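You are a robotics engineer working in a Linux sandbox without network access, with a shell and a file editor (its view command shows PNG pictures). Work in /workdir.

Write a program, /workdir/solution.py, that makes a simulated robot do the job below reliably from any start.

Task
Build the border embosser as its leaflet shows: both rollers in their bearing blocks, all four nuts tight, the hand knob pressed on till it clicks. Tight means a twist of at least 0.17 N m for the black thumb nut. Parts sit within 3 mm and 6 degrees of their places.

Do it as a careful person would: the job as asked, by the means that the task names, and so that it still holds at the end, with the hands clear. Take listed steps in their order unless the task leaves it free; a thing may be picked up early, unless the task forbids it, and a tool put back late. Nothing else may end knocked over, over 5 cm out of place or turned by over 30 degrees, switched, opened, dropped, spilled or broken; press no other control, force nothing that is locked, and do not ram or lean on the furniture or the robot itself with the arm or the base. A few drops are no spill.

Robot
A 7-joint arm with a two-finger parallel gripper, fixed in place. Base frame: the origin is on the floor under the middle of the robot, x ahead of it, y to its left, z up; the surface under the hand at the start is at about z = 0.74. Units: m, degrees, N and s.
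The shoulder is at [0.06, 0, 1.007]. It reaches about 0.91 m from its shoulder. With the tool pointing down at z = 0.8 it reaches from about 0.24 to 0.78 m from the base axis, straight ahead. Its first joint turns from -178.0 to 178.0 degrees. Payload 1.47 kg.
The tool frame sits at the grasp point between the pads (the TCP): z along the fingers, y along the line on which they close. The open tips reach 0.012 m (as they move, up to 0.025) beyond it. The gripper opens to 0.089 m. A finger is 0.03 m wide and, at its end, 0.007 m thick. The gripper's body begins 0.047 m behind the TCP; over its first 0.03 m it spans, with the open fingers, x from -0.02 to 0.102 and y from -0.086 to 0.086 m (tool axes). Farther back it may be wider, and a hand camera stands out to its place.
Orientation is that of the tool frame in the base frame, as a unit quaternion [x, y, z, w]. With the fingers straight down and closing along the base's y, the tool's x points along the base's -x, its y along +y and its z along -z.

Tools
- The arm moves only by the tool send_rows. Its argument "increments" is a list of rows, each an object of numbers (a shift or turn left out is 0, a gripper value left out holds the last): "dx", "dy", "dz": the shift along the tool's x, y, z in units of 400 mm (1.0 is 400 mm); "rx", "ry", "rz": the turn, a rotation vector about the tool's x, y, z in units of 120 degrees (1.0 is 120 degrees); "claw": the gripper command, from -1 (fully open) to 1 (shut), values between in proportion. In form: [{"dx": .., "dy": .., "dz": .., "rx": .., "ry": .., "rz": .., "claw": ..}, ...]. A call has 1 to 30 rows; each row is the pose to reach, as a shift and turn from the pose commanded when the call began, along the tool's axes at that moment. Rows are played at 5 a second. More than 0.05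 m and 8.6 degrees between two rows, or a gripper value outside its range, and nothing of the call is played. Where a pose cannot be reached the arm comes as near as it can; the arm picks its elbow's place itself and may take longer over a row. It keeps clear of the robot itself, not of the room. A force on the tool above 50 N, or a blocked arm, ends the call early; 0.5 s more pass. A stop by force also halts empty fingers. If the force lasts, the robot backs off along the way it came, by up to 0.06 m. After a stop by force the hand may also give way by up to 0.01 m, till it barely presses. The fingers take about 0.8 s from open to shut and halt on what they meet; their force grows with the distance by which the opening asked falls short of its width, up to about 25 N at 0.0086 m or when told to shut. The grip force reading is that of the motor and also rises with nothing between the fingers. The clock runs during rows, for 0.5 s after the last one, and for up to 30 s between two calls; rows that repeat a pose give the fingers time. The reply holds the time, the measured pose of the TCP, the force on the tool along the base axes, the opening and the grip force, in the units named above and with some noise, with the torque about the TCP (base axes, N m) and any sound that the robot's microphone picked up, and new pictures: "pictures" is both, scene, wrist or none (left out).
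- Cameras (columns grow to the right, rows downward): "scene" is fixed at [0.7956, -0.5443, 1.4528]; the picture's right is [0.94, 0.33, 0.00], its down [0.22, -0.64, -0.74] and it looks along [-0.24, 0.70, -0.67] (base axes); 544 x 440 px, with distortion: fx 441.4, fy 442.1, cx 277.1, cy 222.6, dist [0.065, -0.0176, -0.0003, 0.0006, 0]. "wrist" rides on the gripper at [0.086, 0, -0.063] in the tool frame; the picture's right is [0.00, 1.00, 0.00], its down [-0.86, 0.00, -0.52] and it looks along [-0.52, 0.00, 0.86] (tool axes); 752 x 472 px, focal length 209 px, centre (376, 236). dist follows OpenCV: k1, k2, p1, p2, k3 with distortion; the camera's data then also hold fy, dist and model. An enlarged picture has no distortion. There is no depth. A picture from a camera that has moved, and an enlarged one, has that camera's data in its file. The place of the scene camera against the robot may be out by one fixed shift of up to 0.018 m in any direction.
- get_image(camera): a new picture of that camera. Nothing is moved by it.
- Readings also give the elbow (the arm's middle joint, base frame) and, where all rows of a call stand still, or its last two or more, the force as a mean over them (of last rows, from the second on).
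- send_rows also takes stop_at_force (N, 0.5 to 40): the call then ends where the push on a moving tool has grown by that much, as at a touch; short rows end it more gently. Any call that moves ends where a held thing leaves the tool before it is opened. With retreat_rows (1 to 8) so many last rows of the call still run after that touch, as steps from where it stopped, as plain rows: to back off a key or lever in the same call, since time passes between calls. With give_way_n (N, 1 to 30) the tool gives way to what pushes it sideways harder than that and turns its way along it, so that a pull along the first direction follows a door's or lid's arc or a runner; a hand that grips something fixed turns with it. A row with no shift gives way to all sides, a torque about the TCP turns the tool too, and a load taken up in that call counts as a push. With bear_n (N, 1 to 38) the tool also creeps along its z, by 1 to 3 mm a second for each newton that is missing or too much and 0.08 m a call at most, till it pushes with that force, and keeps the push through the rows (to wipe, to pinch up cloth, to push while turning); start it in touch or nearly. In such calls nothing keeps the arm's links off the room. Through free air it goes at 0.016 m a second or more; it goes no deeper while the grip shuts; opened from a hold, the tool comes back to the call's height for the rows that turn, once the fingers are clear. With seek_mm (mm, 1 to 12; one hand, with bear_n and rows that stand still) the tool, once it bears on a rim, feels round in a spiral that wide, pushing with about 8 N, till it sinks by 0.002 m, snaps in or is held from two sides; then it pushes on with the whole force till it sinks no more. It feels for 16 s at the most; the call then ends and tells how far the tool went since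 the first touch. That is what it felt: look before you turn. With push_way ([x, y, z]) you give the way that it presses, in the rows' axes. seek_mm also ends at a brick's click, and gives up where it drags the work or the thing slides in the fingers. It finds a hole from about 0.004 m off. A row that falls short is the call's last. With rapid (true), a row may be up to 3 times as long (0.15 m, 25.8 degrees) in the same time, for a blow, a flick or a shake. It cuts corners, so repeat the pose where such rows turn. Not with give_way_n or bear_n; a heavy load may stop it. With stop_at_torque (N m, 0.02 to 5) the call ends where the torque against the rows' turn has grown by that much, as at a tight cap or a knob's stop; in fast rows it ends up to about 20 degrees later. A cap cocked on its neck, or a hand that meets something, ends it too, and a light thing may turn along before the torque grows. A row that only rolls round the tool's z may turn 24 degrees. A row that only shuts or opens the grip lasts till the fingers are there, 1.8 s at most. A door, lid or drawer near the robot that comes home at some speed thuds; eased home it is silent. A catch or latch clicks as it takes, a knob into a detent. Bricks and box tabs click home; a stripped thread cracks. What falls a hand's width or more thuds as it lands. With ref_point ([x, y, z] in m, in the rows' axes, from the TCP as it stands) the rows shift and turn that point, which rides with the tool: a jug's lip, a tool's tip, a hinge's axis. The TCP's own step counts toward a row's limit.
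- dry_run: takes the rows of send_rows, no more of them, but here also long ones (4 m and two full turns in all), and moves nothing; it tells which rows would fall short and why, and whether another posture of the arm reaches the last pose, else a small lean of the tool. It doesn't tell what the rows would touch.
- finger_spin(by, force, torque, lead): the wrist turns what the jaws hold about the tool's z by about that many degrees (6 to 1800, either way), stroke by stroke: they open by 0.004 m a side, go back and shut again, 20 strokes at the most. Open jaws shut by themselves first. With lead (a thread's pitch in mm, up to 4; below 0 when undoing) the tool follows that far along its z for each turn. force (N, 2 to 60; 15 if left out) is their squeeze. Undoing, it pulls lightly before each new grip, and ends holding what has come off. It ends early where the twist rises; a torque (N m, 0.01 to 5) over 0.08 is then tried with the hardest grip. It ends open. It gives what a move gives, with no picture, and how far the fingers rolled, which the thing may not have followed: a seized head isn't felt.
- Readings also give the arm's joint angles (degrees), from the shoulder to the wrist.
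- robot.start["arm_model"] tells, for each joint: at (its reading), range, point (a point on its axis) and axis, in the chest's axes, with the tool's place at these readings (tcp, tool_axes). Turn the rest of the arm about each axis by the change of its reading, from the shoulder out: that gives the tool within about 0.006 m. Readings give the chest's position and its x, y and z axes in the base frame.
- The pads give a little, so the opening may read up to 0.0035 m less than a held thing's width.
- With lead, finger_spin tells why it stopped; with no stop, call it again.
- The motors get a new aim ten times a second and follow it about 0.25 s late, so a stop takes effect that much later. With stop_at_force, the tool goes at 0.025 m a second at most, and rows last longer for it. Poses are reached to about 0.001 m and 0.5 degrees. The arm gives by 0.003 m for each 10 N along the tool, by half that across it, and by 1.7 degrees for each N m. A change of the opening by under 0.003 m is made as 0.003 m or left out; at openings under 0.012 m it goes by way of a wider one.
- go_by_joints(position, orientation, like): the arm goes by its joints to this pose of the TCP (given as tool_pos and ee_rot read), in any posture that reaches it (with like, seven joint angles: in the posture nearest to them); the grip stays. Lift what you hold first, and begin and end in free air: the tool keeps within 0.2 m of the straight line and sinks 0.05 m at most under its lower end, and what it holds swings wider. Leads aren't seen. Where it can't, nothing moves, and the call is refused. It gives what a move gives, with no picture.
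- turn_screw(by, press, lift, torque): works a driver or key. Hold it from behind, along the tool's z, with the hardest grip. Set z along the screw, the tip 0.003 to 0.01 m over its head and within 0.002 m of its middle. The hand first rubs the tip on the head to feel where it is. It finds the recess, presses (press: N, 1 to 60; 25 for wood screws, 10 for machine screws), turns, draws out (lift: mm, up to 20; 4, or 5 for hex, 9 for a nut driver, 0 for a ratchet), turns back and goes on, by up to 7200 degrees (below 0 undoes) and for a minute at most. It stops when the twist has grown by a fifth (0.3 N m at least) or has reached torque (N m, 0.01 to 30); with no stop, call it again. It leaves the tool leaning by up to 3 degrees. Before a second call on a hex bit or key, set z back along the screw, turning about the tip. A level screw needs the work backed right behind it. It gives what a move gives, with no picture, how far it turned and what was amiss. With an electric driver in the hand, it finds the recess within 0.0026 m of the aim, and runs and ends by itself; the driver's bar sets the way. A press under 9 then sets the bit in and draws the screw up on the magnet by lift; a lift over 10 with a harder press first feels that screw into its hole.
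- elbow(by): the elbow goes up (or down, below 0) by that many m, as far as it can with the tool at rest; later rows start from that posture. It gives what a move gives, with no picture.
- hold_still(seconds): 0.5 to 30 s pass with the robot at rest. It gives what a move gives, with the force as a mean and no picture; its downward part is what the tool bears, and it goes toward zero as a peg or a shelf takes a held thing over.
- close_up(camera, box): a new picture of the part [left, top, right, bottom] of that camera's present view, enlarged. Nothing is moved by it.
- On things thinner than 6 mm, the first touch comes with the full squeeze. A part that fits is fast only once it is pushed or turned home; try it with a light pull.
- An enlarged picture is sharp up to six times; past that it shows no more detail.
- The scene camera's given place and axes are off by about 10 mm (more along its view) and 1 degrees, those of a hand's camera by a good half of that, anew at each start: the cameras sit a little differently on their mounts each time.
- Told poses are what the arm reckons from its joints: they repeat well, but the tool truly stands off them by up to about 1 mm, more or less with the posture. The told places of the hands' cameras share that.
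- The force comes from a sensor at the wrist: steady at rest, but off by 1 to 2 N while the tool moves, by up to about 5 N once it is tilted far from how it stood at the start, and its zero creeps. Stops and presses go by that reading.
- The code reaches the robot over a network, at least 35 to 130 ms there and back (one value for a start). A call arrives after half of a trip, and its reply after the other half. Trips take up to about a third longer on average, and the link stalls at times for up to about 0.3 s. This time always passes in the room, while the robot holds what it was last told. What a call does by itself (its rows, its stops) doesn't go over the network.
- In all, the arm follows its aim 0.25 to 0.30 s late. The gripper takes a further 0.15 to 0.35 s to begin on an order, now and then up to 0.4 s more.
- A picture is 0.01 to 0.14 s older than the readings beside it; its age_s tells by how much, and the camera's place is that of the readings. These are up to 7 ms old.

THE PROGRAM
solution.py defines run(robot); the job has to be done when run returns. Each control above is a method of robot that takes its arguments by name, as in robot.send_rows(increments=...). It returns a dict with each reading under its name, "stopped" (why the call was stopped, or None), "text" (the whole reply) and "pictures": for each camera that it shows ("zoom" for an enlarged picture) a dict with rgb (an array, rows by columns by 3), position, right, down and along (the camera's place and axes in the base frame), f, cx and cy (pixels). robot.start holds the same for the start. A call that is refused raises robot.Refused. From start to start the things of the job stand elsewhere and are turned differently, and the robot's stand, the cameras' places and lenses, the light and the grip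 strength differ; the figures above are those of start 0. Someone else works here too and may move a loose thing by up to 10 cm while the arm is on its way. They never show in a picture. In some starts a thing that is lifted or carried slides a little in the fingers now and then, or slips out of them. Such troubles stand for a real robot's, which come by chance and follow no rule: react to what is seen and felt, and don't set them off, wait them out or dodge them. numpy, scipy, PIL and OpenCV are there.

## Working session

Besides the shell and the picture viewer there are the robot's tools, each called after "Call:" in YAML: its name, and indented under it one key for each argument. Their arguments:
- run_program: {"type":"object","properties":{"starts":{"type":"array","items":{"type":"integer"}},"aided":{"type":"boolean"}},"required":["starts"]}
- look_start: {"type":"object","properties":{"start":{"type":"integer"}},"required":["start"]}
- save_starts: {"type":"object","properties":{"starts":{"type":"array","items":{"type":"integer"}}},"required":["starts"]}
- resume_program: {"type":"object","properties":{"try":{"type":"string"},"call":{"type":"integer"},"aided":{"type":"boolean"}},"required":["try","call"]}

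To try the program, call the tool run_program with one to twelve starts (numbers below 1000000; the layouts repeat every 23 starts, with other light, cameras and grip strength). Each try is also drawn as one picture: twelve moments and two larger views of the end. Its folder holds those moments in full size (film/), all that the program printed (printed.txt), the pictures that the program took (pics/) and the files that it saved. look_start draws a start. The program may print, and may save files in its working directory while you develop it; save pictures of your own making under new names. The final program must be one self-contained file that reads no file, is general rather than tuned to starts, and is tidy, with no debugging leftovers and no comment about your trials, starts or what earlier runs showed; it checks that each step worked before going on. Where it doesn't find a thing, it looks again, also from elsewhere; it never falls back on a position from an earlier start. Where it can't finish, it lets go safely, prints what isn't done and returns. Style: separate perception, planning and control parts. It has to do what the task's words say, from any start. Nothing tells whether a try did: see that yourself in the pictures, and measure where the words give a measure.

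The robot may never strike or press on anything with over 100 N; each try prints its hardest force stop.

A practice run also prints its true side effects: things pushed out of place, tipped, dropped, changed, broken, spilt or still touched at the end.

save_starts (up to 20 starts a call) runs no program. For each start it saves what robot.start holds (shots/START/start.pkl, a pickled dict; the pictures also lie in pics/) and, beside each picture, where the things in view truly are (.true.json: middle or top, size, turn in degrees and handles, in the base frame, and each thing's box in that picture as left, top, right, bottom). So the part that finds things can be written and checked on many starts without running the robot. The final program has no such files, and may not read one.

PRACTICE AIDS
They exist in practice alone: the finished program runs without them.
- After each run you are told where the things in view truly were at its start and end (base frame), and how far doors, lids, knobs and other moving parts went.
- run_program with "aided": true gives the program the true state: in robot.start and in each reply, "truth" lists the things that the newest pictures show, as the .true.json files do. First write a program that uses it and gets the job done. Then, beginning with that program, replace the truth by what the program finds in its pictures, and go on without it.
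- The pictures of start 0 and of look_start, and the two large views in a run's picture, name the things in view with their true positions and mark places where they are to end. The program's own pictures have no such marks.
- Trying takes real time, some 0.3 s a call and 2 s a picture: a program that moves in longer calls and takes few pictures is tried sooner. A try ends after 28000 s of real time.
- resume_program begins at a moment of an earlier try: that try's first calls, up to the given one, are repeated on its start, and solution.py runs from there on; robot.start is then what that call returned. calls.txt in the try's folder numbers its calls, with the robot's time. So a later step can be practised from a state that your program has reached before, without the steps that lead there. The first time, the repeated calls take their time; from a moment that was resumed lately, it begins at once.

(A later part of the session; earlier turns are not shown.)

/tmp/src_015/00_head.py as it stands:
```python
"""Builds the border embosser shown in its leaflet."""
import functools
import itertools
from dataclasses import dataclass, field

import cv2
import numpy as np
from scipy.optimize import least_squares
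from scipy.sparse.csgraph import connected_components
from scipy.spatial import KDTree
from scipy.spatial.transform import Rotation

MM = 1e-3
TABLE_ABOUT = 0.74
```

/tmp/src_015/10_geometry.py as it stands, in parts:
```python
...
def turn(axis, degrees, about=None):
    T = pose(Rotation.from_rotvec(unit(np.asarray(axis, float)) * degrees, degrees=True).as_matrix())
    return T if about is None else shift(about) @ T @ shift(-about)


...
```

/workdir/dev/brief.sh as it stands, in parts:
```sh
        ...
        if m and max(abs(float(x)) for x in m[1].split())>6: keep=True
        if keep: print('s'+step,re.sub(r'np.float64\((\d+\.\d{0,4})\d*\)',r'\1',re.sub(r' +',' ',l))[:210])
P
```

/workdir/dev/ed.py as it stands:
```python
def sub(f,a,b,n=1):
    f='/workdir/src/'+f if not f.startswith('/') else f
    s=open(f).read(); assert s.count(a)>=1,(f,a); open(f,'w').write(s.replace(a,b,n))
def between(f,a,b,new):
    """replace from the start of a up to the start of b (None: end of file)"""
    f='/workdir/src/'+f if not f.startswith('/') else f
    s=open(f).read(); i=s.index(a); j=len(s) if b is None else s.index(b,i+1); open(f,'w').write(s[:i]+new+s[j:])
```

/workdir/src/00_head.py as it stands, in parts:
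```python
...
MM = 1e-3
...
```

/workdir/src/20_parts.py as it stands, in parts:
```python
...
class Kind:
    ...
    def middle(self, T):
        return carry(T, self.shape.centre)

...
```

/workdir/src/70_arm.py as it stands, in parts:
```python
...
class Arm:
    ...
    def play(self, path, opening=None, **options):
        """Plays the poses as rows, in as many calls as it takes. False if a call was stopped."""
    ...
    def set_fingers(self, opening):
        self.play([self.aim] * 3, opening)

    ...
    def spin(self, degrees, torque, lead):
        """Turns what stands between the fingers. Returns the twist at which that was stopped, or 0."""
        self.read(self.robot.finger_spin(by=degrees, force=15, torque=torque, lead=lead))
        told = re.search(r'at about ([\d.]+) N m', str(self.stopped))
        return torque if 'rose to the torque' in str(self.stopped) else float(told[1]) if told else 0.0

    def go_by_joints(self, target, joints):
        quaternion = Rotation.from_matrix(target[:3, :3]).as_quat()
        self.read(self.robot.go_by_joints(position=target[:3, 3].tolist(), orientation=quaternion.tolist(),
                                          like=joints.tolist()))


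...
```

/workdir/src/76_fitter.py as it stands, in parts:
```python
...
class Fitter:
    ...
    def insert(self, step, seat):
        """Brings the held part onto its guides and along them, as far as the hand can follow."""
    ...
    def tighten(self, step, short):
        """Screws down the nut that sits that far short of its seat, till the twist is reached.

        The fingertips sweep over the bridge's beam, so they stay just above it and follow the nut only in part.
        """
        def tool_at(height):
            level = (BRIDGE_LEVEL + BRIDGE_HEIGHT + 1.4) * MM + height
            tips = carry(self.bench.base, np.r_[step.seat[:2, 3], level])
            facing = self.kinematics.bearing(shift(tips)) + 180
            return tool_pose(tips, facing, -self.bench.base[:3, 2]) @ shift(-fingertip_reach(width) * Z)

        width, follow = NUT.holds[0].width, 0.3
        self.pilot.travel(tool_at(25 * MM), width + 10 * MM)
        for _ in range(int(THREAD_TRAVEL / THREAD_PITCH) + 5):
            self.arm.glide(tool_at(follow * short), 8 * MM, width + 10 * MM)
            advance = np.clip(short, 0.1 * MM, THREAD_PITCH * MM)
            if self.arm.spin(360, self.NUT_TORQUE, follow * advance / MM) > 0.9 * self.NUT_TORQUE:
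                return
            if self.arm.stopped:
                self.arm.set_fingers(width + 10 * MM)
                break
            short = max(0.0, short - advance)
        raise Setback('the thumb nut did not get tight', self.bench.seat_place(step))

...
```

```bash
cd /workdir; cat src/00_head.py src/10_geometry.py src/20_parts.py
```

```text
"""Builds the border embosser shown in its leaflet."""
import contextlib
import functools
import itertools
import re
from dataclasses import dataclass, field

import cv2
import numpy as np
from scipy.optimize import least_squares
from scipy.sparse.csgraph import connected_components
from scipy.spatial import KDTree
from scipy.spatial.transform import Rotation

MM = 1e-3
TABLE_ABOUT = 0.74
# ======================================================================================
# Geometry: poses are 4 x 4 matrices, lengths are metres, angles are degrees
# ======================================================================================
X, Y, Z = np.eye(3)


def unit(v):
    return v / (np.linalg.norm(v, axis=-1, keepdims=True) + 1e-12)


def pose(rotation=np.eye(3), position=(0, 0, 0)):
    T = np.eye(4)
    T[:3, :3], T[:3, 3] = rotation, position
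    return T


def shift(*vector):
    return pose(position=np.ravel(vector))


def shift_mm(x, y, z):
    return shift(x * MM, y * MM, z * MM)


def turn(axis, degrees, about=None):
    T = pose(Rotation.from_rotvec(unit(np.asarray(axis, float)) * degrees, degrees=True).as_matrix())
    return T if about is None else shift(about) @ T @ shift(-about)


def twist(step):
    """The pose for a small step: a shift, then a rotation vector in radians."""
    return pose(Rotation.from_rotvec(step[3:]).as_matrix(), step[:3])


def untwist(T):
    return np.r_[T[:3, 3], Rotation.from_matrix(T[:3, :3]).as_rotvec()]


def inv(T):
    return pose(T[:3, :3].T, -T[:3, :3].T @ T[:3, 3])


def carry(T, points):
    return np.asarray(points) @ T[:3, :3].T + T[:3, 3]


def angle_between(a, b):
    return np.degrees(np.arccos(np.clip(unit(a) @ unit(b), -1, 1)))


def heading(v):
    return np.degrees(np.arctan2(v[..., 1], v[..., 0]))


def wrap(degrees):
    return (degrees + 180) % 360 - 180


def swing(a, b, about=None):
    """The smallest rotation that brings direction a onto direction b."""
    axis = np.cross(a, b)
    if np.linalg.norm(axis) < 1e-9:
        axis = np.cross(a, X if abs(unit(a)[0]) < 0.9 else Y)
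    return turn(axis, angle_between(a, b), about)


def gap(A, B):
    """Distance and angle between two poses."""
    step = untwist(inv(A) @ B)
    return np.linalg.norm(step[:3]), np.degrees(np.linalg.norm(step[3:]))


def mean_rotation(poses):
    return Rotation.from_matrix([T[:3, :3] for T in poses]).mean().as_matrix()


def line_samples(a, b, spacing):
    count = max(2, int(np.linalg.norm(b - a) / spacing + 0.37))
    points = a + np.outer((np.arange(count) + 0.5) / count, b - a)
    return points, np.tile(unit(b - a), (count, 1))


def lattice(low, high, spacing):
    """Evenly spread points that fill the range from low to high, its ends included."""
    axes = [np.linspace(a, b, int(np.ceil((b - a) / spacing)) + 1) for a, b in zip(low, high)]
    return np.stack(np.meshgrid(*axes, indexing='ij'), -1).reshape(-1, len(axes))


class Box:
    """A box along the axes of its part, given by its extents in millimetres."""

    def __init__(self, x, y, z, painted=True):
        self.low, self.high = np.sort(np.array([x, y, z], float) * MM, axis=1).T
        self.painted = painted

    def distance(self, points):
        out = np.maximum(self.low - points, points - self.high)
        return np.linalg.norm(np.maximum(out, 0), axis=-1) + np.minimum(out.max(-1), 0)

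    def span(self, origin, rays, grow=0.0):
        """Where the rays from origin enter and leave the solid; they miss it where enter > leave."""
        rays = np.where(np.abs(rays) < 1e-12, 1e-12, rays)
        a, b = (self.low - grow - origin) / rays, (self.high + grow - origin) / rays
        return np.minimum(a, b).max(-1), np.maximum(a, b).min(-1)

    def corners(self):
        return np.array(list(itertools.product(*zip(self.low, self.high))))

    def skin(self, spacing):
        points = lattice(self.low, self.high, spacing)
        return points[self.distance(points) > -1e-6]

    def edges(self, spacing):
        c = self.corners()
        return [line_samples(c[i], c[i + bit], spacing) for bit in (1, 2, 4) for i in range(8) if not i & bit]

    def outline(self, eye, spacing):
        return []


class Rod:
    """A cylinder along one axis of its part (0, 1 or 2), given in millimetres."""

    def __init__(self, axis, ends, diameter, at=(0, 0), painted=True):
        self.axis, self.across = axis, [k for k in range(3) if k != axis]
        self.ends, self.radius, self.at = np.sort(ends) * MM, diameter * MM / 2, np.array(at) * MM
        self.painted = painted
        self.low, self.high = self.point(self.ends[0], -self.radius), self.point(self.ends[1], self.radius)

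    def point(self, along, offset):
        offset = self.at + offset
        points = np.empty(offset.shape[:-1] + (3,))
        points[..., self.axis], points[..., self.across] = along, offset
        return points

    def distance(self, points):
        along = points[..., self.axis]
        a = np.maximum(self.ends[0] - along, along - self.ends[1])
        r = np.linalg.norm(points[..., self.across] - self.at, axis=-1) - self.radius
        return np.hypot(np.maximum(a, 0), np.maximum(r, 0)) + np.minimum(np.maximum(a, r), 0)

    def span(self, origin, rays, grow=0.0):
        o, d = origin[self.across] - self.at, rays[..., self.across]
        dd, od = (d * d).sum(-1) + 1e-18, d @ o
        disc = od ** 2 - dd * (o @ o - (self.radius + grow) ** 2)
        root = np.sqrt(np.maximum(disc, 0))
        along = np.where(np.abs(rays[..., self.axis]) < 1e-12, 1e-12, rays[..., self.axis])
        a, b = (self.ends[0] - grow - origin[self.axis]) / along, (self.ends[1] + grow - origin[self.axis]) / along
        enter = np.maximum((-od - root) / dd, np.minimum(a, b))
        leave = np.minimum((-od + root) / dd, np.maximum(a, b))
        return enter, np.where(disc > 0, leave, -np.inf)

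    def corners(self):
        return np.vstack([self.rim(end, self.radius / 4)[0] for end in self.ends])

    def skin(self, spacing):
        ring = self.rim(0, spacing)[0][:, self.across] - self.at
        side = [self.point(along, ring) for along in lattice(self.ends[:1], self.ends[1:], spacing)[:, 0]]
        return np.vstack(side + [self.point(end, ring[::2] * 0.55) for end in self.ends])

    def rim(self, along, spacing):
        count = max(20, int(2 * np.pi * self.radius / spacing + 0.37))
        a = (np.arange(count) + 0.5) * 2 * np.pi / count
        tangents = np.zeros((count, 3))
        tangents[:, self.across] = np.c_[-np.sin(a), np.cos(a)]
        return self.point(along, self.radius * np.c_[np.cos(a), np.sin(a)]), tangents

    def edges(self, spacing):
        return [self.rim(end, spacing) for end in self.ends]

    def side_line(self, offset, spacing):
        return line_samples(self.point(self.ends[0], offset), self.point(self.ends[1], offset), spacing)

    def outline(self, eye, spacing):
        """The two lines along which the round side turns away from the eye."""
        to_eye = eye[self.across] - self.at
        cos = self.radius / np.linalg.norm(to_eye)
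        if cos >= 1:
            return []
        u = unit(to_eye)
        sideways = np.sqrt(1 - cos ** 2) * np.array([-u[1], u[0]])
        return [self.side_line(self.radius * (cos * u + s * sideways), spacing) for s in (-1, 1)]


class Shape:
    """A union of solids less its bores, with the edges that a camera can find on it (to within rough mm)."""

    def __init__(self, solids, bores=(), extra_edges=(), spacing=2.0, rough=0.12):
        self.solids, self.bores, self.spacing, self.rough = list(solids), list(bores), spacing * MM, rough * MM
        self.corners = np.vstack([s.corners() for s in self.solids])
        self.low, self.high = self.corners.min(0), self.corners.max(0)
        self.centre, self.radius = (self.low + self.high) / 2, np.linalg.norm(self.high - self.low) / 2
        curves = [c for s in self.solids for c in s.edges(self.spacing)]
        curves += [c for b in self.bores for c in b.edges(self.spacing / 2)] + list(extra_edges)
        points, tangents = (np.vstack(c) for c in zip(*curves))
        keep = self.is_crease(points, tangents)
        self.edge_points, self.edge_tangents = points[keep], tangents[keep]

    def skin(self):
        """Points all over the surface, close enough that no finger fits between them."""
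        points = np.vstack([s.skin(5 * MM) for s in self.solids])
        return points[self.distance(points) > -0.3 * MM]

    def distance(self, points):
        """Signed distance to the solids, with the bores counted as filled."""
        return np.min([s.distance(points) for s in self.solids], axis=0)

    def contains(self, points):
        inside = self.distance(points) < 0
        for bore in self.bores:
            inside &= bore.distance(points) > 0
        return inside

    def is_crease(self, points, tangents):
        """Which points lie on a ridge, or in a corner that is more than the step standing for a chamfer."""
        u = unit(np.cross(tangents, [0.31, 0.53, 0.79]))
        v = np.cross(tangents, u)
        ring = np.array([np.cos(a) * u + np.sin(a) * v for a in np.arange(16) * np.pi / 8])
        near, far = (self.contains(points + radius * MM * ring).sum(0) for radius in (0.2, 2.2))
        return (near > 1) & (near < 7) | (near > 9) & (near < 15) & (far > 8)

    def first_hit(self, eye, rays, grow=0.0):
        """How far along each ray the shape is met (inf: never), and whether it is painted there."""
        holes = [b.span(eye, rays, 0.05 * MM - grow) for b in self.bores]
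        hits = []
        for solid in self.solids:
            enter, leave = solid.span(eye, rays, grow)
            for hole_enter, hole_leave in holes:
                enter = np.where((hole_enter <= enter) & (enter < hole_leave), hole_leave, enter)
            hits.append(np.where((enter < leave) & (leave > 0), enter, np.inf))
        return np.min(hits, axis=0), np.array([s.painted for s in self.solids])[np.argmin(hits, axis=0)]

    def hides(self, eye, points, grow):
        return self.first_hit(eye, points - eye, grow)[0] < 1

    def contour(self, eye):
        """Points and directions of all edges that show from the eye (in the shape's frame)."""
        lines = [c for s in self.solids for c in s.outline(eye, self.spacing)]
        points = np.vstack([self.edge_points] + [p for p, _ in lines])
        tangents = np.vstack([self.edge_tangents] + [t for _, t in lines])
        shows = ~self.hides(eye, points, -0.12 * MM)
        return points[shows], tangents[shows]


class Group:
    """Bodies (shape, pose) that move as one and can be fitted like a single shape."""

    def __init__(self, bodies, rough):
        self.bodies, self.centre, self.rough = bodies, bodies[0][0].centre, rough * MM

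    def contour(self, eye):
        contours = [(*shape.contour(carry(inv(T), eye)), T) for shape, T in self.bodies]
        points = np.vstack([carry(T, p) for p, _, T in contours])
        tangents = np.vstack([t @ T[:3, :3].T for _, t, T in contours])
        hidden = [shape.hides(carry(inv(T), eye), carry(inv(T), points), -0.12 * MM) for shape, T in self.bodies]
        shows = ~np.any(hidden, axis=0)
        return points[shows], tangents[shows]
# ======================================================================================
# The kit, in millimetres. The base's frame has its origin on the plate, amid the four
# posts, with x along the rollers towards the knob, y towards the back and z up.
# ======================================================================================
SIDES = (-1, 1)
POST_X, POST_Y, POST_TOP = 60.0, 28.0, 104.0
PIN_X, PIN_Y, PILLAR_TOP, PIN_TOP = 40.0, -43.0, 35.0, 44.8
POSTS = [(-POST_X, -POST_Y), (POST_X, POST_Y), (-POST_X, POST_Y), (POST_X, -POST_Y)]
PLATE_THICKNESS, MAT_THICKNESS, REST_HEIGHT = 14.0, 6.0, 8.0
BLOCK_WIDTH, BLACK_HEIGHT, WHITE_HEIGHT, BLUE_HEIGHT, SPACER_HEIGHT = 16.0, 24.0, 31.0, 16.0, 14.0
BRIDGE_FOOT, BRIDGE_HEIGHT, NUT_HEIGHT = 7.0, 16.0, 15.0
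WHITE_LEVEL, BLUE_LEVEL, SPACER_LEVEL, BRIDGE_LEVEL, NUT_LEVEL = np.cumsum(
    [BLACK_HEIGHT, WHITE_HEIGHT, BLUE_HEIGHT, SPACER_HEIGHT, BRIDGE_FOOT])
AXLE_PLAY, END_PLAY, SHORT_SHAFT, LONG_SHAFT, KNOB_BORE, KNOB_LENGTH = 0.5, 4.4, 68.8, 85.8, 14.0, 21.0
THREAD_PITCH, THREAD_TRAVEL = 1.0, 5.8
SEAT_TOLERANCE = 2.5 * MM


@dataclass(frozen=True, eq=False)
class Hold:
    """Where the pads can pinch a part: across which axis, how wide it is there, and around which point."""
    across: np.ndarray
    width: float
    point: np.ndarray
    cost: float = 0.0


def holds(across, width, points, cost=0.0):
    """Holds at the points, of which the first is the best balanced."""
    points = np.array(points, float)
    return [Hold(across, width * MM, p * MM, cost + 0.4 * np.linalg.norm(p - points[0])) for p in points]


@dataclass(eq=False)
class Kind:
    """A kind of part. rests are the directions in its frame that can point up, the usual ones first."""
    name: str
    paint: str
    shape: Shape
    holds: list
    rests: list
    half_turns: list = field(default_factory=list)   # axes of the half turns that leave it looking the same
    axis: np.ndarray = None                          # it is round about this axis
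    usual_rests: int = 1
    look_alikes: list = field(default_factory=list)  # turns that change how it lies but hardly its outline

    def flips(self):
        return [np.eye(4)] + [turn(axis, 180, self.shape.centre) for axis in self.half_turns]

    def equivalents(self, step):
        """All turns that leave the part looking the same; those about a round part's axis step degrees apart."""
        spins = [np.eye(4)] if self.axis is None else [turn(self.axis, a) for a in np.arange(0, 360, step)]
        return [flip @ spin for flip in self.flips() for spin in spins]

    def nearest(self, T, like):
        """The pose that puts the part where T does and is turned most nearly as like is."""
        options = [T @ flip for flip in self.flips()]
        if self.axis is not None:
            options = [pose((swing(like[:3, :3] @ self.axis, P[:3, :3] @ self.axis) @ like)[:3, :3], P[:3, 3])
                       for P in options]
        return min(options, key=lambda P: gap(P, like)[1])

    def apart(self, A, B):
        """By how much (distance of the middles, angle) two poses of the part differ."""
        A = self.nearest(A, B)
        return np.linalg.norm(self.middle(A) - self.middle(B)), gap(A, B)[1]

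    def middle(self, T):
        return carry(T, self.shape.centre)

    def bottom(self, T):
        return carry(T, self.shape.corners)[:, 2].min()

    def levelled(self, T, within=1.5 * MM):
        """The pose set straight on the nearest rest, unless that would move the part by more than a fit can err."""
        options = ((T @ E, up) for E in self.equivalents(2) for up in self.rests)
        P, up = max(options, key=lambda option: option[0][2, :3] @ option[1])
        level = swing(P[:3, :3] @ up, Z, self.middle(P)) @ P
        moved = np.abs(carry(level, self.shape.corners) - carry(P, self.shape.corners))[:, 2].max()
        return level if moved < within else P

    def lies_level(self, T):
        return self.apart(self.levelled(T, np.inf), T)[1] < 1

    def resting(self, up, yaw, place):
        """The pose with that direction up, the middle over the place and the underside at its height."""
        T = turn(Z, yaw) @ swing(up, Z) @ shift(-self.shape.centre)
        return shift(place[0], place[1], place[2] - self.bottom(T)) @ T

    def restings(self, up, place, step=30):
        """The different poses of that kind, about step degrees apart."""
        first = self.resting(up, 0, place)
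        period = next(yaw for yaw in (step, 180, 360) if self.apart(first, self.resting(up, yaw, place))[1] < 1)
        return [self.resting(up, yaw, place) for yaw in np.arange(0, period, step)]


def base_kind():
    solids = [Box((-83.9, 83.9), (-82, 45), (-PLATE_THICKNESS - 0.3, 0))]
    for at in POSTS:
        solids += [Rod(2, (0, POST_TOP - 1.2), 5.85, at, False),
                   Rod(2, (POST_TOP - 3, POST_TOP + 0.1), 3.95, at, False)]
    for at in [(s * PIN_X, PIN_Y) for s in SIDES]:
        solids += [Rod(2, (0, PILLAR_TOP - 0.3), 13.7, at), Rod(2, (0, PIN_TOP - 1.3), 5.7, at, False),
                   Rod(2, (0, PIN_TOP), 3.95, at, False)]
    return Kind('base', 'teal', Shape(solids, spacing=3), [], [Z])


def block_kind(name, paint, height, notch_heights):
    ends = (0.2, height - 0.2)
    notches = [Rod(0, (-7.87, 7.87), 10.7, (0, np.clip(z, *ends))) for z in notch_heights]
    lips = [n.side_line(np.array([s * n.radius, 0]), 2 * MM) for n in notches for s in SIDES]
    holes = [Rod(2, ends, 7.25, (0, s * POST_Y)) for s in SIDES]
    shape = Shape([Box((-7.87, 7.87), (-38.85, 38.85), ends)], holes + notches, lips)
    pinches = holds(X, BLOCK_WIDTH, [(0, y, height - 4) for y in (0, -14, 14, -28, 28)])
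    pinches += holds(Y, 78, [(0, 0, height / 2), (0, 0, height - 6), (0, 0, 6)], cost=30)
    pinches += holds(Z, height, [(4, y, height / 2) for y in (0, -20, 20)], cost=30)
    if len(notch_heights) == 2:
        return Kind(name, paint, shape, pinches, [Z, X], [Z, X, Y])
    rolls = (90, 180, 270) if height == BLOCK_WIDTH else (180,)
    return Kind(name, paint, shape, pinches, [Z, X, -Z], [Z], look_alikes=[turn(Y, a, shape.centre) for a in rolls])


def roller_kind(name, paint, body, far_end):
    shaft = [Rod(0, (1.1 - SHORT_SHAFT, far_end - 1.1), 9.87, painted=False),
             Rod(0, (-SHORT_SHAFT, far_end), 7.1, painted=False)]
    pinches = holds(Y, 30, [(x, 0, 0) for x in (0, -14, 14)])
    if far_end == SHORT_SHAFT:
        return Kind(name, paint, Shape(body + shaft), pinches, [Z], [Z], X)
    return Kind(name, paint, Shape(body + shaft), pinches, [Z], axis=X, look_alikes=[turn(Z, 180)])


def feed_plate_kind():
    ribs = [Box((s * 26.2, s * 29.7), (-24.65, 24.65), (1, 13.6)) for s in SIDES]
    shape = Shape([Box((-48.85, 48.85), (-24.65, 24.65), (0.2, 3.8))] + ribs,
                  [Rod(2, (0.2, 3.8), 7.4, (s * PIN_X, 0)) for s in SIDES])
    pinches = holds(X, 60, [(0, y, 11) for y in (0, -20.5, 20.5)])
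    return Kind('feed plate', 'silver', shape, pinches, [Z], [Z])


def bridge_kind():
    feet = [Box((s * 51, s * 68.85), (-38.85, 38.85), (0.3, BRIDGE_FOOT - 0.1)) for s in SIDES]
    shape = Shape([Box((-51.5, 51.5), (-12, 12), (1.5, BRIDGE_HEIGHT - 1.3))] + feet,
                  [Rod(2, (0.3, BRIDGE_FOOT - 0.1), 7.45, at) for at in POSTS])
    pinches = holds(Y, 24, [(x, 0, 11.5) for x in (0, -12, 12, -24, 24)])
    return Kind('bridge', 'white', shape, pinches, [Z, -Z], [Z], look_alikes=[turn(X, 180, shape.centre)])


def spacer_kind():
    ends = (0.1, SPACER_HEIGHT - 0.05)
    shape = Shape([Rod(2, ends, 15.6)], [Rod(2, ends, 6.95)], spacing=1)
    return Kind('spacer', 'red', shape, holds(Y, 16, [(0, 0, 11), (0, 0, 7)]), [Z, X], [X], Z)


def nut_kind():
    shape = Shape([Rod(2, (6.05, NUT_HEIGHT - 1.2), 24.6), Rod(2, (7, NUT_HEIGHT), 22.65), Rod(2, (0, 7), 14)],
                  [Rod(2, (0, NUT_HEIGHT), 6.5)], spacing=1, rough=0.25)
    on_rim_and_collar = unit(np.array([-6.05, 0, 5.3]))
    return Kind('thumb nut', 'black', shape, holds(Y, 25, [(0, 0, 11.5), (0, 0, 8.5)]), [Z, on_rim_and_collar, X, -Z],
                axis=Z, usual_rests=2, look_alikes=[turn(X, 180, 10 * MM * Z)])


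def knob_kind():
    shape = Shape([Rod(0, (0.7, KNOB_LENGTH - 0.7), 45.6), Rod(0, (0, KNOB_LENGTH), 43.7)],
                  [Rod(0, (0, KNOB_BORE), 10.6)], spacing=1.5, rough=0.35)
    return Kind('hand knob', 'purple', shape, holds(Y, 46, [(KNOB_LENGTH / 2, 0, 0)]), [Z, X, -X], axis=X,
                look_alikes=[turn(Z, 180, shape.centre)])


def leaflet_shape():
    """The leaflet on its stand, with the frames of its pictures: x along its foot, y up its slope, z out of it."""
    frames = [Box((x, x + 79), (y, y + 86.5), (0, 0.4)) for x in np.arange(-200, 200, 80.2) for y in (101.5, 189.5)]
    return Shape([Box((-210, 210), (7, 307), (-3, 0)), Box((-200, 200), (14, 100.5), (0, 0.4))] + frames,
                 spacing=8, rough=1.0)


BASE, LEAFLET = base_kind(), leaflet_shape()
BLACK_BLOCK = block_kind('black bearing block', 'black', BLACK_HEIGHT, [BLACK_HEIGHT])
WHITE_BLOCK = block_kind('white bearing block', 'white', WHITE_HEIGHT, [0, WHITE_HEIGHT])
BLUE_BLOCK = block_kind('blue bearing block', 'blue', BLUE_HEIGHT, [0])
RUBBER_ROLLER = roller_kind('rubber roller', 'black', [Rod(0, (-49, 49), 29.85)], SHORT_SHAFT)
GOLD_ROLLER = roller_kind('gold roller', 'gold', [Rod(0, (-48.9, 48.9), 30), Rod(0, (-49.7, 49.7), 27.8)], LONG_SHAFT)
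FEED_PLATE, BRIDGE, SPACER, NUT, KNOB = feed_plate_kind(), bridge_kind(), spacer_kind(), nut_kind(), knob_kind()


@dataclass(frozen=True, eq=False)
class Step:
    """A part of the leaflet's list, with its seat in the base's frame and the way it moves to get there."""
    kind: Kind
    seat: np.ndarray
    entry: float            # how far before the seat it meets what guides it
    fall: float = 0.0       # how far it may slide home by itself, where the hand has no room to follow
    way: np.ndarray = field(default_factory=lambda: -Z)

    @property
    def lead_in(self):
        """The shift from the seat to where the part hangs before its guides, clear above the posts."""
        before = -(self.entry + 3 * MM) * self.way
        return np.r_[before[:2], (POST_TOP + 8) * MM - self.kind.bottom(self.seat)]

    def short_of_seat(self, T):
        """How far a part at T, in the base's frame, still has to go."""
        return (self.kind.middle(self.seat) - self.kind.middle(T)) @ self.way


def leaflet_steps():
    def onto_posts(kind, places, level, fall):
        return [Step(kind, shift_mm(x, y, level), (POST_TOP - level) * MM, fall * MM) for x, y in places]

    def into_notches(kind, level):
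        return [Step(kind, shift_mm(0, 0, level - AXLE_PLAY), 12 * MM)]

    ends = [(s * POST_X, 0) for s in SIDES]
    return (onto_posts(BLACK_BLOCK, ends, 0, 30) + into_notches(RUBBER_ROLLER, WHITE_LEVEL)
            + [Step(FEED_PLATE, shift_mm(0, PIN_Y, PILLAR_TOP), (PIN_TOP - PILLAR_TOP) * MM)]
            + onto_posts(WHITE_BLOCK, ends, WHITE_LEVEL, 20) + into_notches(GOLD_ROLLER, BLUE_LEVEL)
            + onto_posts(BLUE_BLOCK, ends, BLUE_LEVEL, 20) + onto_posts(SPACER, POSTS, SPACER_LEVEL, 15)
            + onto_posts(BRIDGE, [(0, 0)], BRIDGE_LEVEL, 5) + onto_posts(NUT, POSTS, NUT_LEVEL, 6)
            + [Step(KNOB, shift_mm(LONG_SHAFT - KNOB_BORE, 0, BLUE_LEVEL - AXLE_PLAY), KNOB_BORE * MM, way=-X)])


STEPS = leaflet_steps()
NUT_STEPS = [step for step in STEPS if step.kind is NUT]
FULL_OPENING = 0.0889


def fingertip_reach(opening):
    """How far the fingertips stand beyond the TCP; they swing on 55 mm links."""
    return np.sqrt((55 * MM) ** 2 - (opening / 2 - 9 * MM) ** 2) - 30 * MM


def finger_solids(opening):
    """The fingers and their links, in the tool frame."""
    half, tip = opening / 2 / MM, fingertip_reach(opening) / MM
    return [solid for s in SIDES for solid in (
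        Box((-15, 15), (s * half, s * (half + 7.5)), (tip - 40, tip)),
        Box((-9, 9), (s * (half + 4), s * (half + 13)), (tip - 40, tip - 8)),
        Box((-15, 15), (s * (half + 3), s * (half + 19)), (tip - 54, tip - 36)),
        Box((-9, 9), (s * 12, s * (half + 36)), (-95, tip - 50)),
        Box((-9, 9), (s * 12, s * min(half + 52, 87)), (-95, tip - 62)))]


PALM_SOLIDS = [Box((-20, 20), (-40, 40), (-77, -47)), Box((-27, 27), (-51, 51), (-77, -50)),
               Box((-40, 40), (-54, 54), (-260, -77)), Box((-62, -20), (-17, 17), (-126, -82))]
CAMERA_SOLIDS = [Box((20, 104), (-17, 17), (-110, -47)), Box((20, 70), (-17, 17), (-170, -110))]
```

```bash
cd /workdir; python3 - <<'P'
import sys; sys.path.insert(0,'dev')
from ed import *
sub('70_arm.py','''    def go_by_joints(self, target, joints):''','''    def unroll(self):
        """Turns the tool about its own axis till the last joint is back at its middle."""
        angles = np.linspace(0, -self.joints[6], int(abs(self.joints[6]) / self.ROW_TURN) + 2)
        self.play([self.aim @ turn(Z, angle) for angle in angles[1:]])

    def go_by_joints(self, target, joints):''')
sub('76_fitter.py','''            if self.arm.spin(360, self.NUT_TORQUE, follow * advance / MM) > 0.9 * self.NUT_TORQUE:
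                return
            if self.arm.stopped:
                self.arm.set_fingers(width + 10 * MM)
                break
''','''            reached, stopped = self.arm.spin(360, self.NUT_TORQUE, follow * advance / MM), self.arm.stopped
            self.arm.set_fingers(width + 10 * MM)
            self.arm.unroll()
            if reached > 0.9 * self.NUT_TORQUE:
                return
            if stopped:
                break
''')
P
grep -n "def tighten" -A28 src/76_fitter.py; grep -h " spin " runs/030_start*/trace.txt | grep -v "360.0 [0-9] " | sed 's/np.float64//' | tr -s ' ' | awk '{print $7, $8, $NF, $(NF-3)}' | tr '\n' ';' | cut -c1-2500
```

```text
162:    def tighten(self, step, short):
163-        """Screws down the nut that sits that far short of its seat, till the twist is reached.
164-
165-        The fingertips sweep over the bridge's beam, so they stay just above it and follow the nut only in part.
166-        """
167-        def tool_at(height):
168-            level = (BRIDGE_LEVEL + BRIDGE_HEIGHT + 1.4) * MM + height
169-            tips = carry(self.bench.base, np.r_[step.seat[:2, 3], level])
170-            facing = self.kinematics.bearing(shift(tips)) + 180
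171-            return tool_pose(tips, facing, -self.bench.base[:3, 2]) @ shift(-fingertip_reach(width) * Z)
172-
173-        width, follow = NUT.holds[0].width, 0.3
174-        self.pilot.travel(tool_at(25 * MM), width + 10 * MM)
175-        for _ in range(int(THREAD_TRAVEL / THREAD_PITCH) + 5):
176-            self.arm.glide(tool_at(follow * short), 8 * MM, width + 10 * MM)
177-            advance = np.clip(short, 0.1 * MM, THREAD_PITCH * MM)
178-            reached, stopped = self.arm.spin(360, self.NUT_TORQUE, follow * advance / MM), self.arm.stopped
179-            self.arm.set_fingers(width + 10 * MM)
180-            self.arm.unroll()
181-            if reached > 0.9 * self.NUT_TORQUE:
182-                return
183-            if stopped:
184-                break
185-            short = max(0.0, short - advance)
186-        raise Setback('the thumb nut did not get tight', self.bench.seat_place(step))
187-
188-    def lay_down(self, end):
189-        """Sets the held part down at that pose, or as near as the hand gets. Returns it as a loose part."""
190-        tool = end @ inv(self.pilot.held.pose)
11.0 2 0.03] 33.7];11.0 2 0.02] 22.6];21.0 2 0.01] 37.4];32.0 2 0.01] 49.3];1.0 2 0.01] 6.4];21.0 2 0.02] 26.2];1.0 2 0.02] 6.7];1.0 2 0.03] 10.3];43.0 2 0.01] -1.2];10.0 2 0.01] 26.6];30.0 2 0.02] 47.3];54.0 2 0.01] 8.3];10.0 2 0.02] ];21.0 2 0.02] 30.4];1.0 2 0.02] 8.9];1.0 2 0.02] 9.9];21.0 2 -0.01] 40.4];2.0 2 -0.02] 18.4];55.0 2 -0.02] 10.2];21.0 2 -0.02] 39.2];1.0 2 -0.03] 8.3];10.0 2 -0.03] ];2.0 2 -0.03] 13.2];1.0 2 -0.03] 7.8];10.0 2 0.01] 25.7];1.0 2 0.01] 19.3];20.0 2 0.0] 36.5];11.0 2 0.0] 28.8];21.0 2 0.0] 31.4];1.0 2 0.0] 24.7];1.0 2 0.01] 8.5];54.0 2 0.0] ];1.0 2 0.01] -6.8];1.0 2 0.0] 4.9];1.0 2 0.0] 17.8];11.0 2 -0.01] ];10.0 2 0.0] 18.4];1.0 2 -0.01]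 10.6];11.0 2 -0.01] 22.6];15.0 2 -0.01] ];10.0 2 0.02] 32.2];10.0 2 0.02] 26.5];1.0 2 0.02] -12.9];331.0 4 0.02] 126.5];21.0 2 0.01] 19.4];1.0 2 0.01] -5.4];21.0 2 0.02] 20.4];1.0 2 0.02] ];1.0 2 0.02] -4.3];17.0 2 0.01] 26.7];1.0 2 0.0] 12.6];45.0 2 0.0] 1.2];10.0 2 -0.01] 20.8];21.0 2 0.0] 30.4];11.0 2 0.0] 16.1];1.0 2 0.0] 12.8];17.0 2 0.01] 22.4];17.0 2 0.0] 35.9];17.0 2 0.0] 21.1];40.0 2 0.02] -10.2];10.0 2 0.0] 23.8];1.0 2 0.01] 5.3];1.0 2 0.01] 20.4];1.0 2 0.01] 7.1];21.0 2 0.01] 26.6];
```

```bash
cd /workdir; cat src/40_bench.py src/57_grasping.py src/58_nudging.py
```

```text
# ======================================================================================
# Perception, part 6: what is known of the bench
# ======================================================================================
class Bench:
    def __init__(self, base):
        self.base = base
        self.mat, self.leaflet = None, None
        self.fixed = np.zeros((0, 3))   # points on things that stay where they are
        self.hindrances = []            # arrays of points where the fingers seem to have met something unseen
        self.loose = []                 # parts that lie about
        self.missed = []                # parts that were not there, or not to be had, when the hand came for them
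        self.done = []                  # steps whose parts sit on the base

    @property
    def mat_level(self):
        return self.base[2, 3] - PLATE_THICKNESS * MM

    @property
    def table_level(self):
        return self.mat_level - MAT_THICKNESS * MM

    @property
    def assembly(self):
        return [Part(BASE, self.base)] + [Part(step.kind, self.base @ step.seat) for step in self.done]

    @property
    def built(self):
        """The base with all that is mounted on it, as one shape in the base's frame."""
        return Group([(BASE.shape, np.eye(4))] + [(step.kind.shape, step.seat) for step in self.done], 0.35)

    def seat_place(self, step):
        return step.kind.middle(self.base @ step.seat)

    def bodies(self, without=None):
        return [part.body for part in self.assembly + self.loose if part is not without]

    def loose_of(self, kind):
        return [part for part in self.loose if part.kind is kind]

    def wanted(self, kind):
        return sum(step.kind is kind for step in STEPS if step not in self.done)

    def lacks(self, kind):
        return sum(part.belief >= LIKELY for part in self.loose_of(kind)) < self.wanted(kind)

    def strike_off(self, part):
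        self.loose.remove(part)
        self.missed.append(part)

    def within_mat(self, point):
        """How far inside the mat's edge the point is."""
        return np.inf if self.mat is None else cv2.pointPolygonTest(self.mat, tuple(map(float, point[:2])), True)

    def floor_under(self, part):
        lies_low = part.kind.bottom(part.pose) < self.mat_level - 3.5 * MM
        beside_mat = self.within_mat(part.middle) < (10 * MM if lies_low else -22 * MM)
        return self.table_level if beside_mat else self.mat_level

    def lift_onto_floor(self, part):
        """Raises a level part that a fit has put a little into what it lies on."""
        sunk = self.floor_under(part) - part.kind.bottom(part.pose)
        if 0 < sunk < 3 * MM and part.kind.lies_level(part.pose):
            part.pose = shift(sunk * Z) @ part.pose

    def obstacles(self, without=None):
        """All there is to hit, but for that part; beside the mat, its floor is the table."""
        points = [part.points for part in self.assembly + self.loose if part is not without]
        points += [self.fixed, *self.hindrances]
        if self.leaflet is not None:
            right, top, _ = LEAFLET.high + 4 * MM
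            points.append(carry(self.leaflet, lattice((-right, 0, 3 * MM), (right, top, 3 * MM), 10 * MM)))
        return Obstacles(np.vstack(points), self.floor_under(without) if without else self.mat_level)

    def on_table(self, places):
        """Which places are in reach, and neither under the base, behind the leaflet nor past the table's edges."""
        free = within_reach(places) & ~self.over_base(places)
        if self.leaflet is not None:
            x, _, z = carry(inv(self.leaflet), places).T
            free &= (z > 3 * MM) | (np.abs(x) > LEAFLET.high[0])
        if self.mat is not None:
            depths, edges = places[:, :2] @ self.base[:2, 1], self.mat @ self.base[:2, 1]
            free &= (depths > edges.min() - 0.03) & (depths < edges.max() + 0.18)
        return free

    def over_base(self, places):
        local = carry(inv(self.base), places)[:, :2]
        return ((local > BASE.shape.low[:2]) & (local < BASE.shape.high[:2])).all(1)

    def in_the_way(self, part):
        return part.way_out is not None or self.over_base(part.points).any()

    def take_stock(self, found):
        """Merges newly found parts into the known ones. Of two that overlap, the likelier stays."""
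        found = [part for part in found if part.belief > LIKELY]
        for part in found:
            part.belief *= 0.85 ** sum(part.kind is old.kind and part.overlaps(old) for old in self.missed)
        candidates, self.loose = without_overlaps(self.loose + found), []
        for part in candidates:
            if len(self.loose_of(part.kind)) < self.wanted(part.kind):
                self.loose.append(part)

    def resting_places(self, part):
        """Poses in which the part can be laid down: a list for each of a few handy spots and each way up."""
        kind, points = part.kind, self.obstacles(part).points
        places = carry(self.base, lattice((-0.36, -0.2, 0), (0.36, 0.04, 0), 0.015))
        places[:, 2] = self.mat_level
        room = KDTree(points[:, :2]).query(places[:, :2])[0]
        merit = np.minimum(room, 0.07) - 0.1 * np.abs(np.hypot(*places[:, :2].T) - 0.55)
        spots, options = [], []
        for k in np.argsort(-merit):
            spot = places[k]
            if room[k] < 0.025 or self.within_mat(spot) < 0.045 or any(np.linalg.norm(spot - s) < 0.1 for s in spots):
                continue
            near = points[np.linalg.norm(points - spot, axis=1) < 0.15]
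            here = [[T for T in kind.restings(up, spot) if (kind.shape.distance(carry(inv(T), near)) > 0.012).all()]
                    for up in kind.rests]
            if all(here):
                spots.append(spot)
                options += here
            if len(spots) == 3:
                break
        return options
# ======================================================================================
# Planning, part 3: how to take a part so that it can also be put where it belongs
# ======================================================================================
STAND_OFF = 40 * MM
PAD_SPOTS = [(0, 8, 0), (0, 5, 4), (0, 3, 10), (-8, 8, 6), (8, 8, 6), (-8, 5, 10), (8, 5, 10),
             (-11, 8, 14), (11, 8, 14), (-11, 3, 20), (11, 3, 20)]  # mm off the pad's middle, mm from its tip, cost
CLEARANCES = [(6, 3, 0), (4, 1.5, 12), (3, 0.3, 30)]                # mm beside the part, mm to other things, cost
RELEASE_GAP, LAY_FALL = 3.5 * MM, 18 * MM


@dataclass(eq=False)
class Grasp:
    """The tool's pose in the frame of a part that it holds."""
    kind: Kind
    tool: np.ndarray
    width: float
    cost: float

    def opening(self, gap):
        return min(self.width + 2 * gap, FULL_OPENING)

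    def fingertips(self):
        corner = np.array([15 * MM, self.width / 2 + 7.5 * MM, 0])
        return carry(self.tool, lattice(-corner, corner, 1) + fingertip_reach(self.width) * Z)

    def clears_part(self):
        body = hand_body(self.opening(6 * MM), self.width + 3 * MM)
        return Obstacles(self.kind.shape.skin).shortfall(body, self.tool, 1.2 * MM, self.tool[:3, 2]) <= 0


@functools.lru_cache(maxsize=None)
def grasps_of(kind):
    grasps = []
    for hold, side, lean in itertools.product(kind.holds, SIDES, range(-180, 180, 10)):
        y, z = side * hold.across, carry(turn(hold.across, lean), -X if hold.across @ Z else -Z)
        at_hold = pose(np.array([np.cross(y, z), y, z]).T, hold.point)
        grasps += [Grasp(kind, at_hold @ shift(-aside * MM, 0, depth * MM - fingertip_reach(hold.width)),
                         hold.width, hold.cost + cost) for aside, depth, cost in PAD_SPOTS]
    return grasps


@dataclass
class Goal:
    """Poses that would all do for a part, the way in which it comes to them, and how far short it may be let go."""
    poses: list
    way: np.ndarray
    fall: float
    lead_in: np.ndarray = field(default_factory=lambda: 30 * MM * Z)  # from the goal to where the part arrives first

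    def fall_from(self, obstacles, grasp, tool):
        """How far short of the tool pose the hand has to let go, and what that costs; inf where it is too far."""
        body = hand_body(grasp.opening(RELEASE_GAP), grasp.width)
        for margin, cost in ((3 * MM, 0), (1.5 * MM, 15)):
            fall = max(0.0, obstacles.shortfall(body, tool, margin, self.way))
            if fall <= self.fall:
                return fall, cost + 0.6 * fall / MM
        return np.inf, np.inf


@dataclass
class Transfer:
    """A way to move a part from where it lies (start) to a goal (end), with one grasp."""
    grasp: Grasp
    start: np.ndarray
    opening: float
    end: np.ndarray
    cost: float

    @property
    def pick(self):
        return self.start @ self.grasp.tool


def room_to_pick(obstacles, grasp, tool):
    """The opening with which the hand gets to the tool pose, and what that costs; inf where it does not."""
    for gap, margin, cost in CLEARANCES:
        body = hand_body(grasp.opening(gap * MM), grasp.width)
        if (obstacles.shortfall(body, tool, margin * MM, tool[:3, 2]) <= 0
                and obstacles.shortfall(body, tool @ shift(-STAND_OFF * Z), margin * MM) <= 0):
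            return grasp.opening(gap * MM), cost
    return None, np.inf


def lowest_fingertip(grasps, poses):
    """How low the fingertips come, for each grasp (rows) of a part at each of the poses (columns)."""
    tips = np.array([grasp.fingertips for grasp in grasps])
    return (tips @ poses[:, 2, :3].T).min(1) + poses[:, 2, 3]


def plan_transfer(kinematics, obstacles, part, goal, failed=(), limit=np.inf):
    """The easiest transfer of the part to the goal at a cost under limit, or None. It shuns picks that have failed."""
    def cheapest(poses, strains, grasp, budget, room):
        best = (None, None, np.inf)
        for k in np.argsort(strains):
            if strains[k] >= min(budget, best[2]):
                break
            detail, cost = room(obstacles, grasp, poses[k] @ grasp.tool)
            if strains[k] + cost < best[2] and kinematics.reaches(poses[k] @ grasp.tool):
                best = (poses[k], detail, strains[k] + cost)
        return best

    grasps = grasps_of(part.kind)
    tools, costs = np.array([g.tool for g in grasps])[:, None], np.array([g.cost for g in grasps])
    starts, ends = part.pose @ np.array(part.kind.equivalents(15)), np.array(goal.poses)
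    at_start, at_end = (np.maximum(kinematics.strain(poses @ tools), kinematics.strain(shift(beyond) @ poses @ tools))
                        for poses, beyond in ((starts, STAND_OFF * Z), (ends, goal.lead_in)))
    at_start[lowest_fingertip(grasps, starts) < obstacles.floor] = np.inf
    at_end[lowest_fingertip(grasps, ends) < obstacles.floor - goal.fall] = np.inf
    for tool in failed:
        unlike = np.abs(starts @ tools - tool)
        at_start += 40 * ((unlike[..., :3, :3].max((2, 3)) < 0.25) & (unlike[..., 3].max(2) < 10 * MM))
    least = costs + at_start.min(1) + at_end.min(1)
    best = None
    for k in np.argsort(least):
        grasp = grasps[k]
        if least[k] >= limit:
            break
        if not grasp.clears_part:
            continue
        at_start[k, obstacles.plainly_hit(grasp.opening(CLEARANCES[-1][0] * MM), starts @ grasp.tool)] = np.inf
        start, opening, pick = cheapest(starts, at_start[k], grasp, limit - grasp.cost - at_end[k].min(), room_to_pick)
        if start is None:
            continue
        end, _, place = cheapest(ends, at_end[k], grasp, limit - grasp.cost - pick, goal.fall_from)
        if grasp.cost + pick + place < limit:
            best = Transfer(grasp, start, opening, end, grasp.cost + pick + place)
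            limit = best.cost - 1
    return best


def can_be_lifted(kinematics, obstacles, part, limit=np.inf):
    goal = Goal([shift(STAND_OFF * Z) @ part.pose], -Z, 0)
    return plan_transfer(kinematics, obstacles, part, goal, limit=limit) is not None


def stopovers(kinematics, obstacles, kind, places, goal):
    """Yields goals on the places (lists of poses): those that are one grasp from the goal, then two, then any."""
    def laid_on(poses):
        return Goal([T @ E for T in poses for E in kind.equivalents(30)], -Z, LAY_FALL)

    def leading_on(poses):
        onward = [transfer for T in poses if (transfer := plan_transfer(kinematics, obstacles, Part(kind, T), goal))]
        return [transfer.start for transfer in onward if transfer.cost < min(other.cost for other in onward) + 20]

    for _ in range(2):
        handy = []
        for poses in filter(None, map(leading_on, places)):
            handy += poses
            yield laid_on(poses)
        if not handy:
            break
        goal = laid_on(handy)
    yield from map(laid_on, places)
# ======================================================================================
# Planning, part 4: getting a hemmed-in part into the open with the shut fingers
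# ======================================================================================
@dataclass
class Nudge:
    """The tool goes to start, which is on the part's top if it drags it and else behind it, and shifts by offset."""
    start: np.ndarray
    offset: np.ndarray
    drags: bool


def pushing_poses(part, way, floor):
    """Tool poses that have the shut fingertips just behind the part."""
    tips = np.r_[part.middle[:2], max(floor, part.kind.bottom(part.pose)) + 3 * MM]
    outward = carry(turn(Z, heading(tips)), X)
    for lean, roll in itertools.product((0, 0.5), (90, -90, 0, 180)):
        at_tips = tool_pose(tips + 8 * MM * lean * Z, heading(way) + roll, lean * outward - Z)
        T = at_tips @ shift(-fingertip_reach(0) * Z)
        yield shift(-way * Obstacles(part.points).shortfall(hand_body(0), T, 2 * MM, way)) @ T


def dragging_poses(kinematics, part):
    """Tool poses that have the shut fingertips, or else a corner of them, on the part's top; the easiest first."""
    points = part.points
    top = points[points[:, 2] > points[:, 2].max() - 1.5 * MM].mean(0)
    leans = [-Z] + [carry(turn(Z, yaw) @ turn(Y, lean), -Z) for lean in (15, 30, 45) for yaw in range(0, 360, 45)]
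    spots = np.array([(x * MM, y * MM, fingertip_reach(0)) for x in (-13, 0, 13) for y in (-5, 0, 5)])
    options = []
    for approach, facing in itertools.product(leans, range(0, 360, 20)):
        T = tool_pose(top, facing, approach)
        heights = spots @ T[2, :3]
        options += [(kinematics.strain(T) + np.hypot(*spot[:2]) / MM, T @ shift(-spot))
                    for spot in spots[heights < heights.min() + MM]]
    return [shift(0, 0, Obstacles(points).shortfall(hand_body(0), T, 0)) @ T
            for cost, T in sorted(options, key=lambda option: option[0]) if cost < np.inf]


def plan_nudge(kinematics, obstacles, part, allowed):
    """The shortest nudge that takes the part to an allowed place where it is easily lifted, or None."""
    def room(offset):
        return part.kind.shape.distance(carry(inv(part.pose), obstacles.points - offset)).min()

    def settled(offset):
        while room(offset - 2 * MM * Z) > least_room and bottom + offset[2] > obstacles.floor + 2 * MM:
            offset = offset - 2 * MM * Z
        return Part(part.kind, shift(offset) @ part.pose)

    def clear(T):
        return obstacles.shortfall(hand_body(0), T, MM, T[:3, 2]) <= 0

    def works(start, stages):
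        return (all(clear(shift(offset) @ start) for offset in stages[::-1])
                and kinematics.reaches(start) and kinematics.reaches(shift(stages[-1]) @ start))

    least_room, bottom = min(room(0), 2 * MM) - MM, part.kind.bottom(part.pose)
    on_top = list(filter(clear, dragging_poses(kinematics, part)))
    for distance, angle in itertools.product((10 * MM, 20 * MM, 45 * MM, 90 * MM), range(0, 360, 30)):
        way = carry(turn(Z, angle), X)
        stages = lattice([0], [distance], 5 * MM) * way
        if not allowed(part.middle + stages[-1]) or min(map(room, stages)) < least_room:
            continue
        options = [(T, False) for T in pushing_poses(part, way, obstacles.floor)] + [(T, True) for T in on_top]
        nudge = next((Nudge(T, stages[-1], drags) for T, drags in options if works(T, stages)), None)
        if nudge and can_be_lifted(kinematics, obstacles, settled(nudge.offset), 60):
            return nudge
    return None
```

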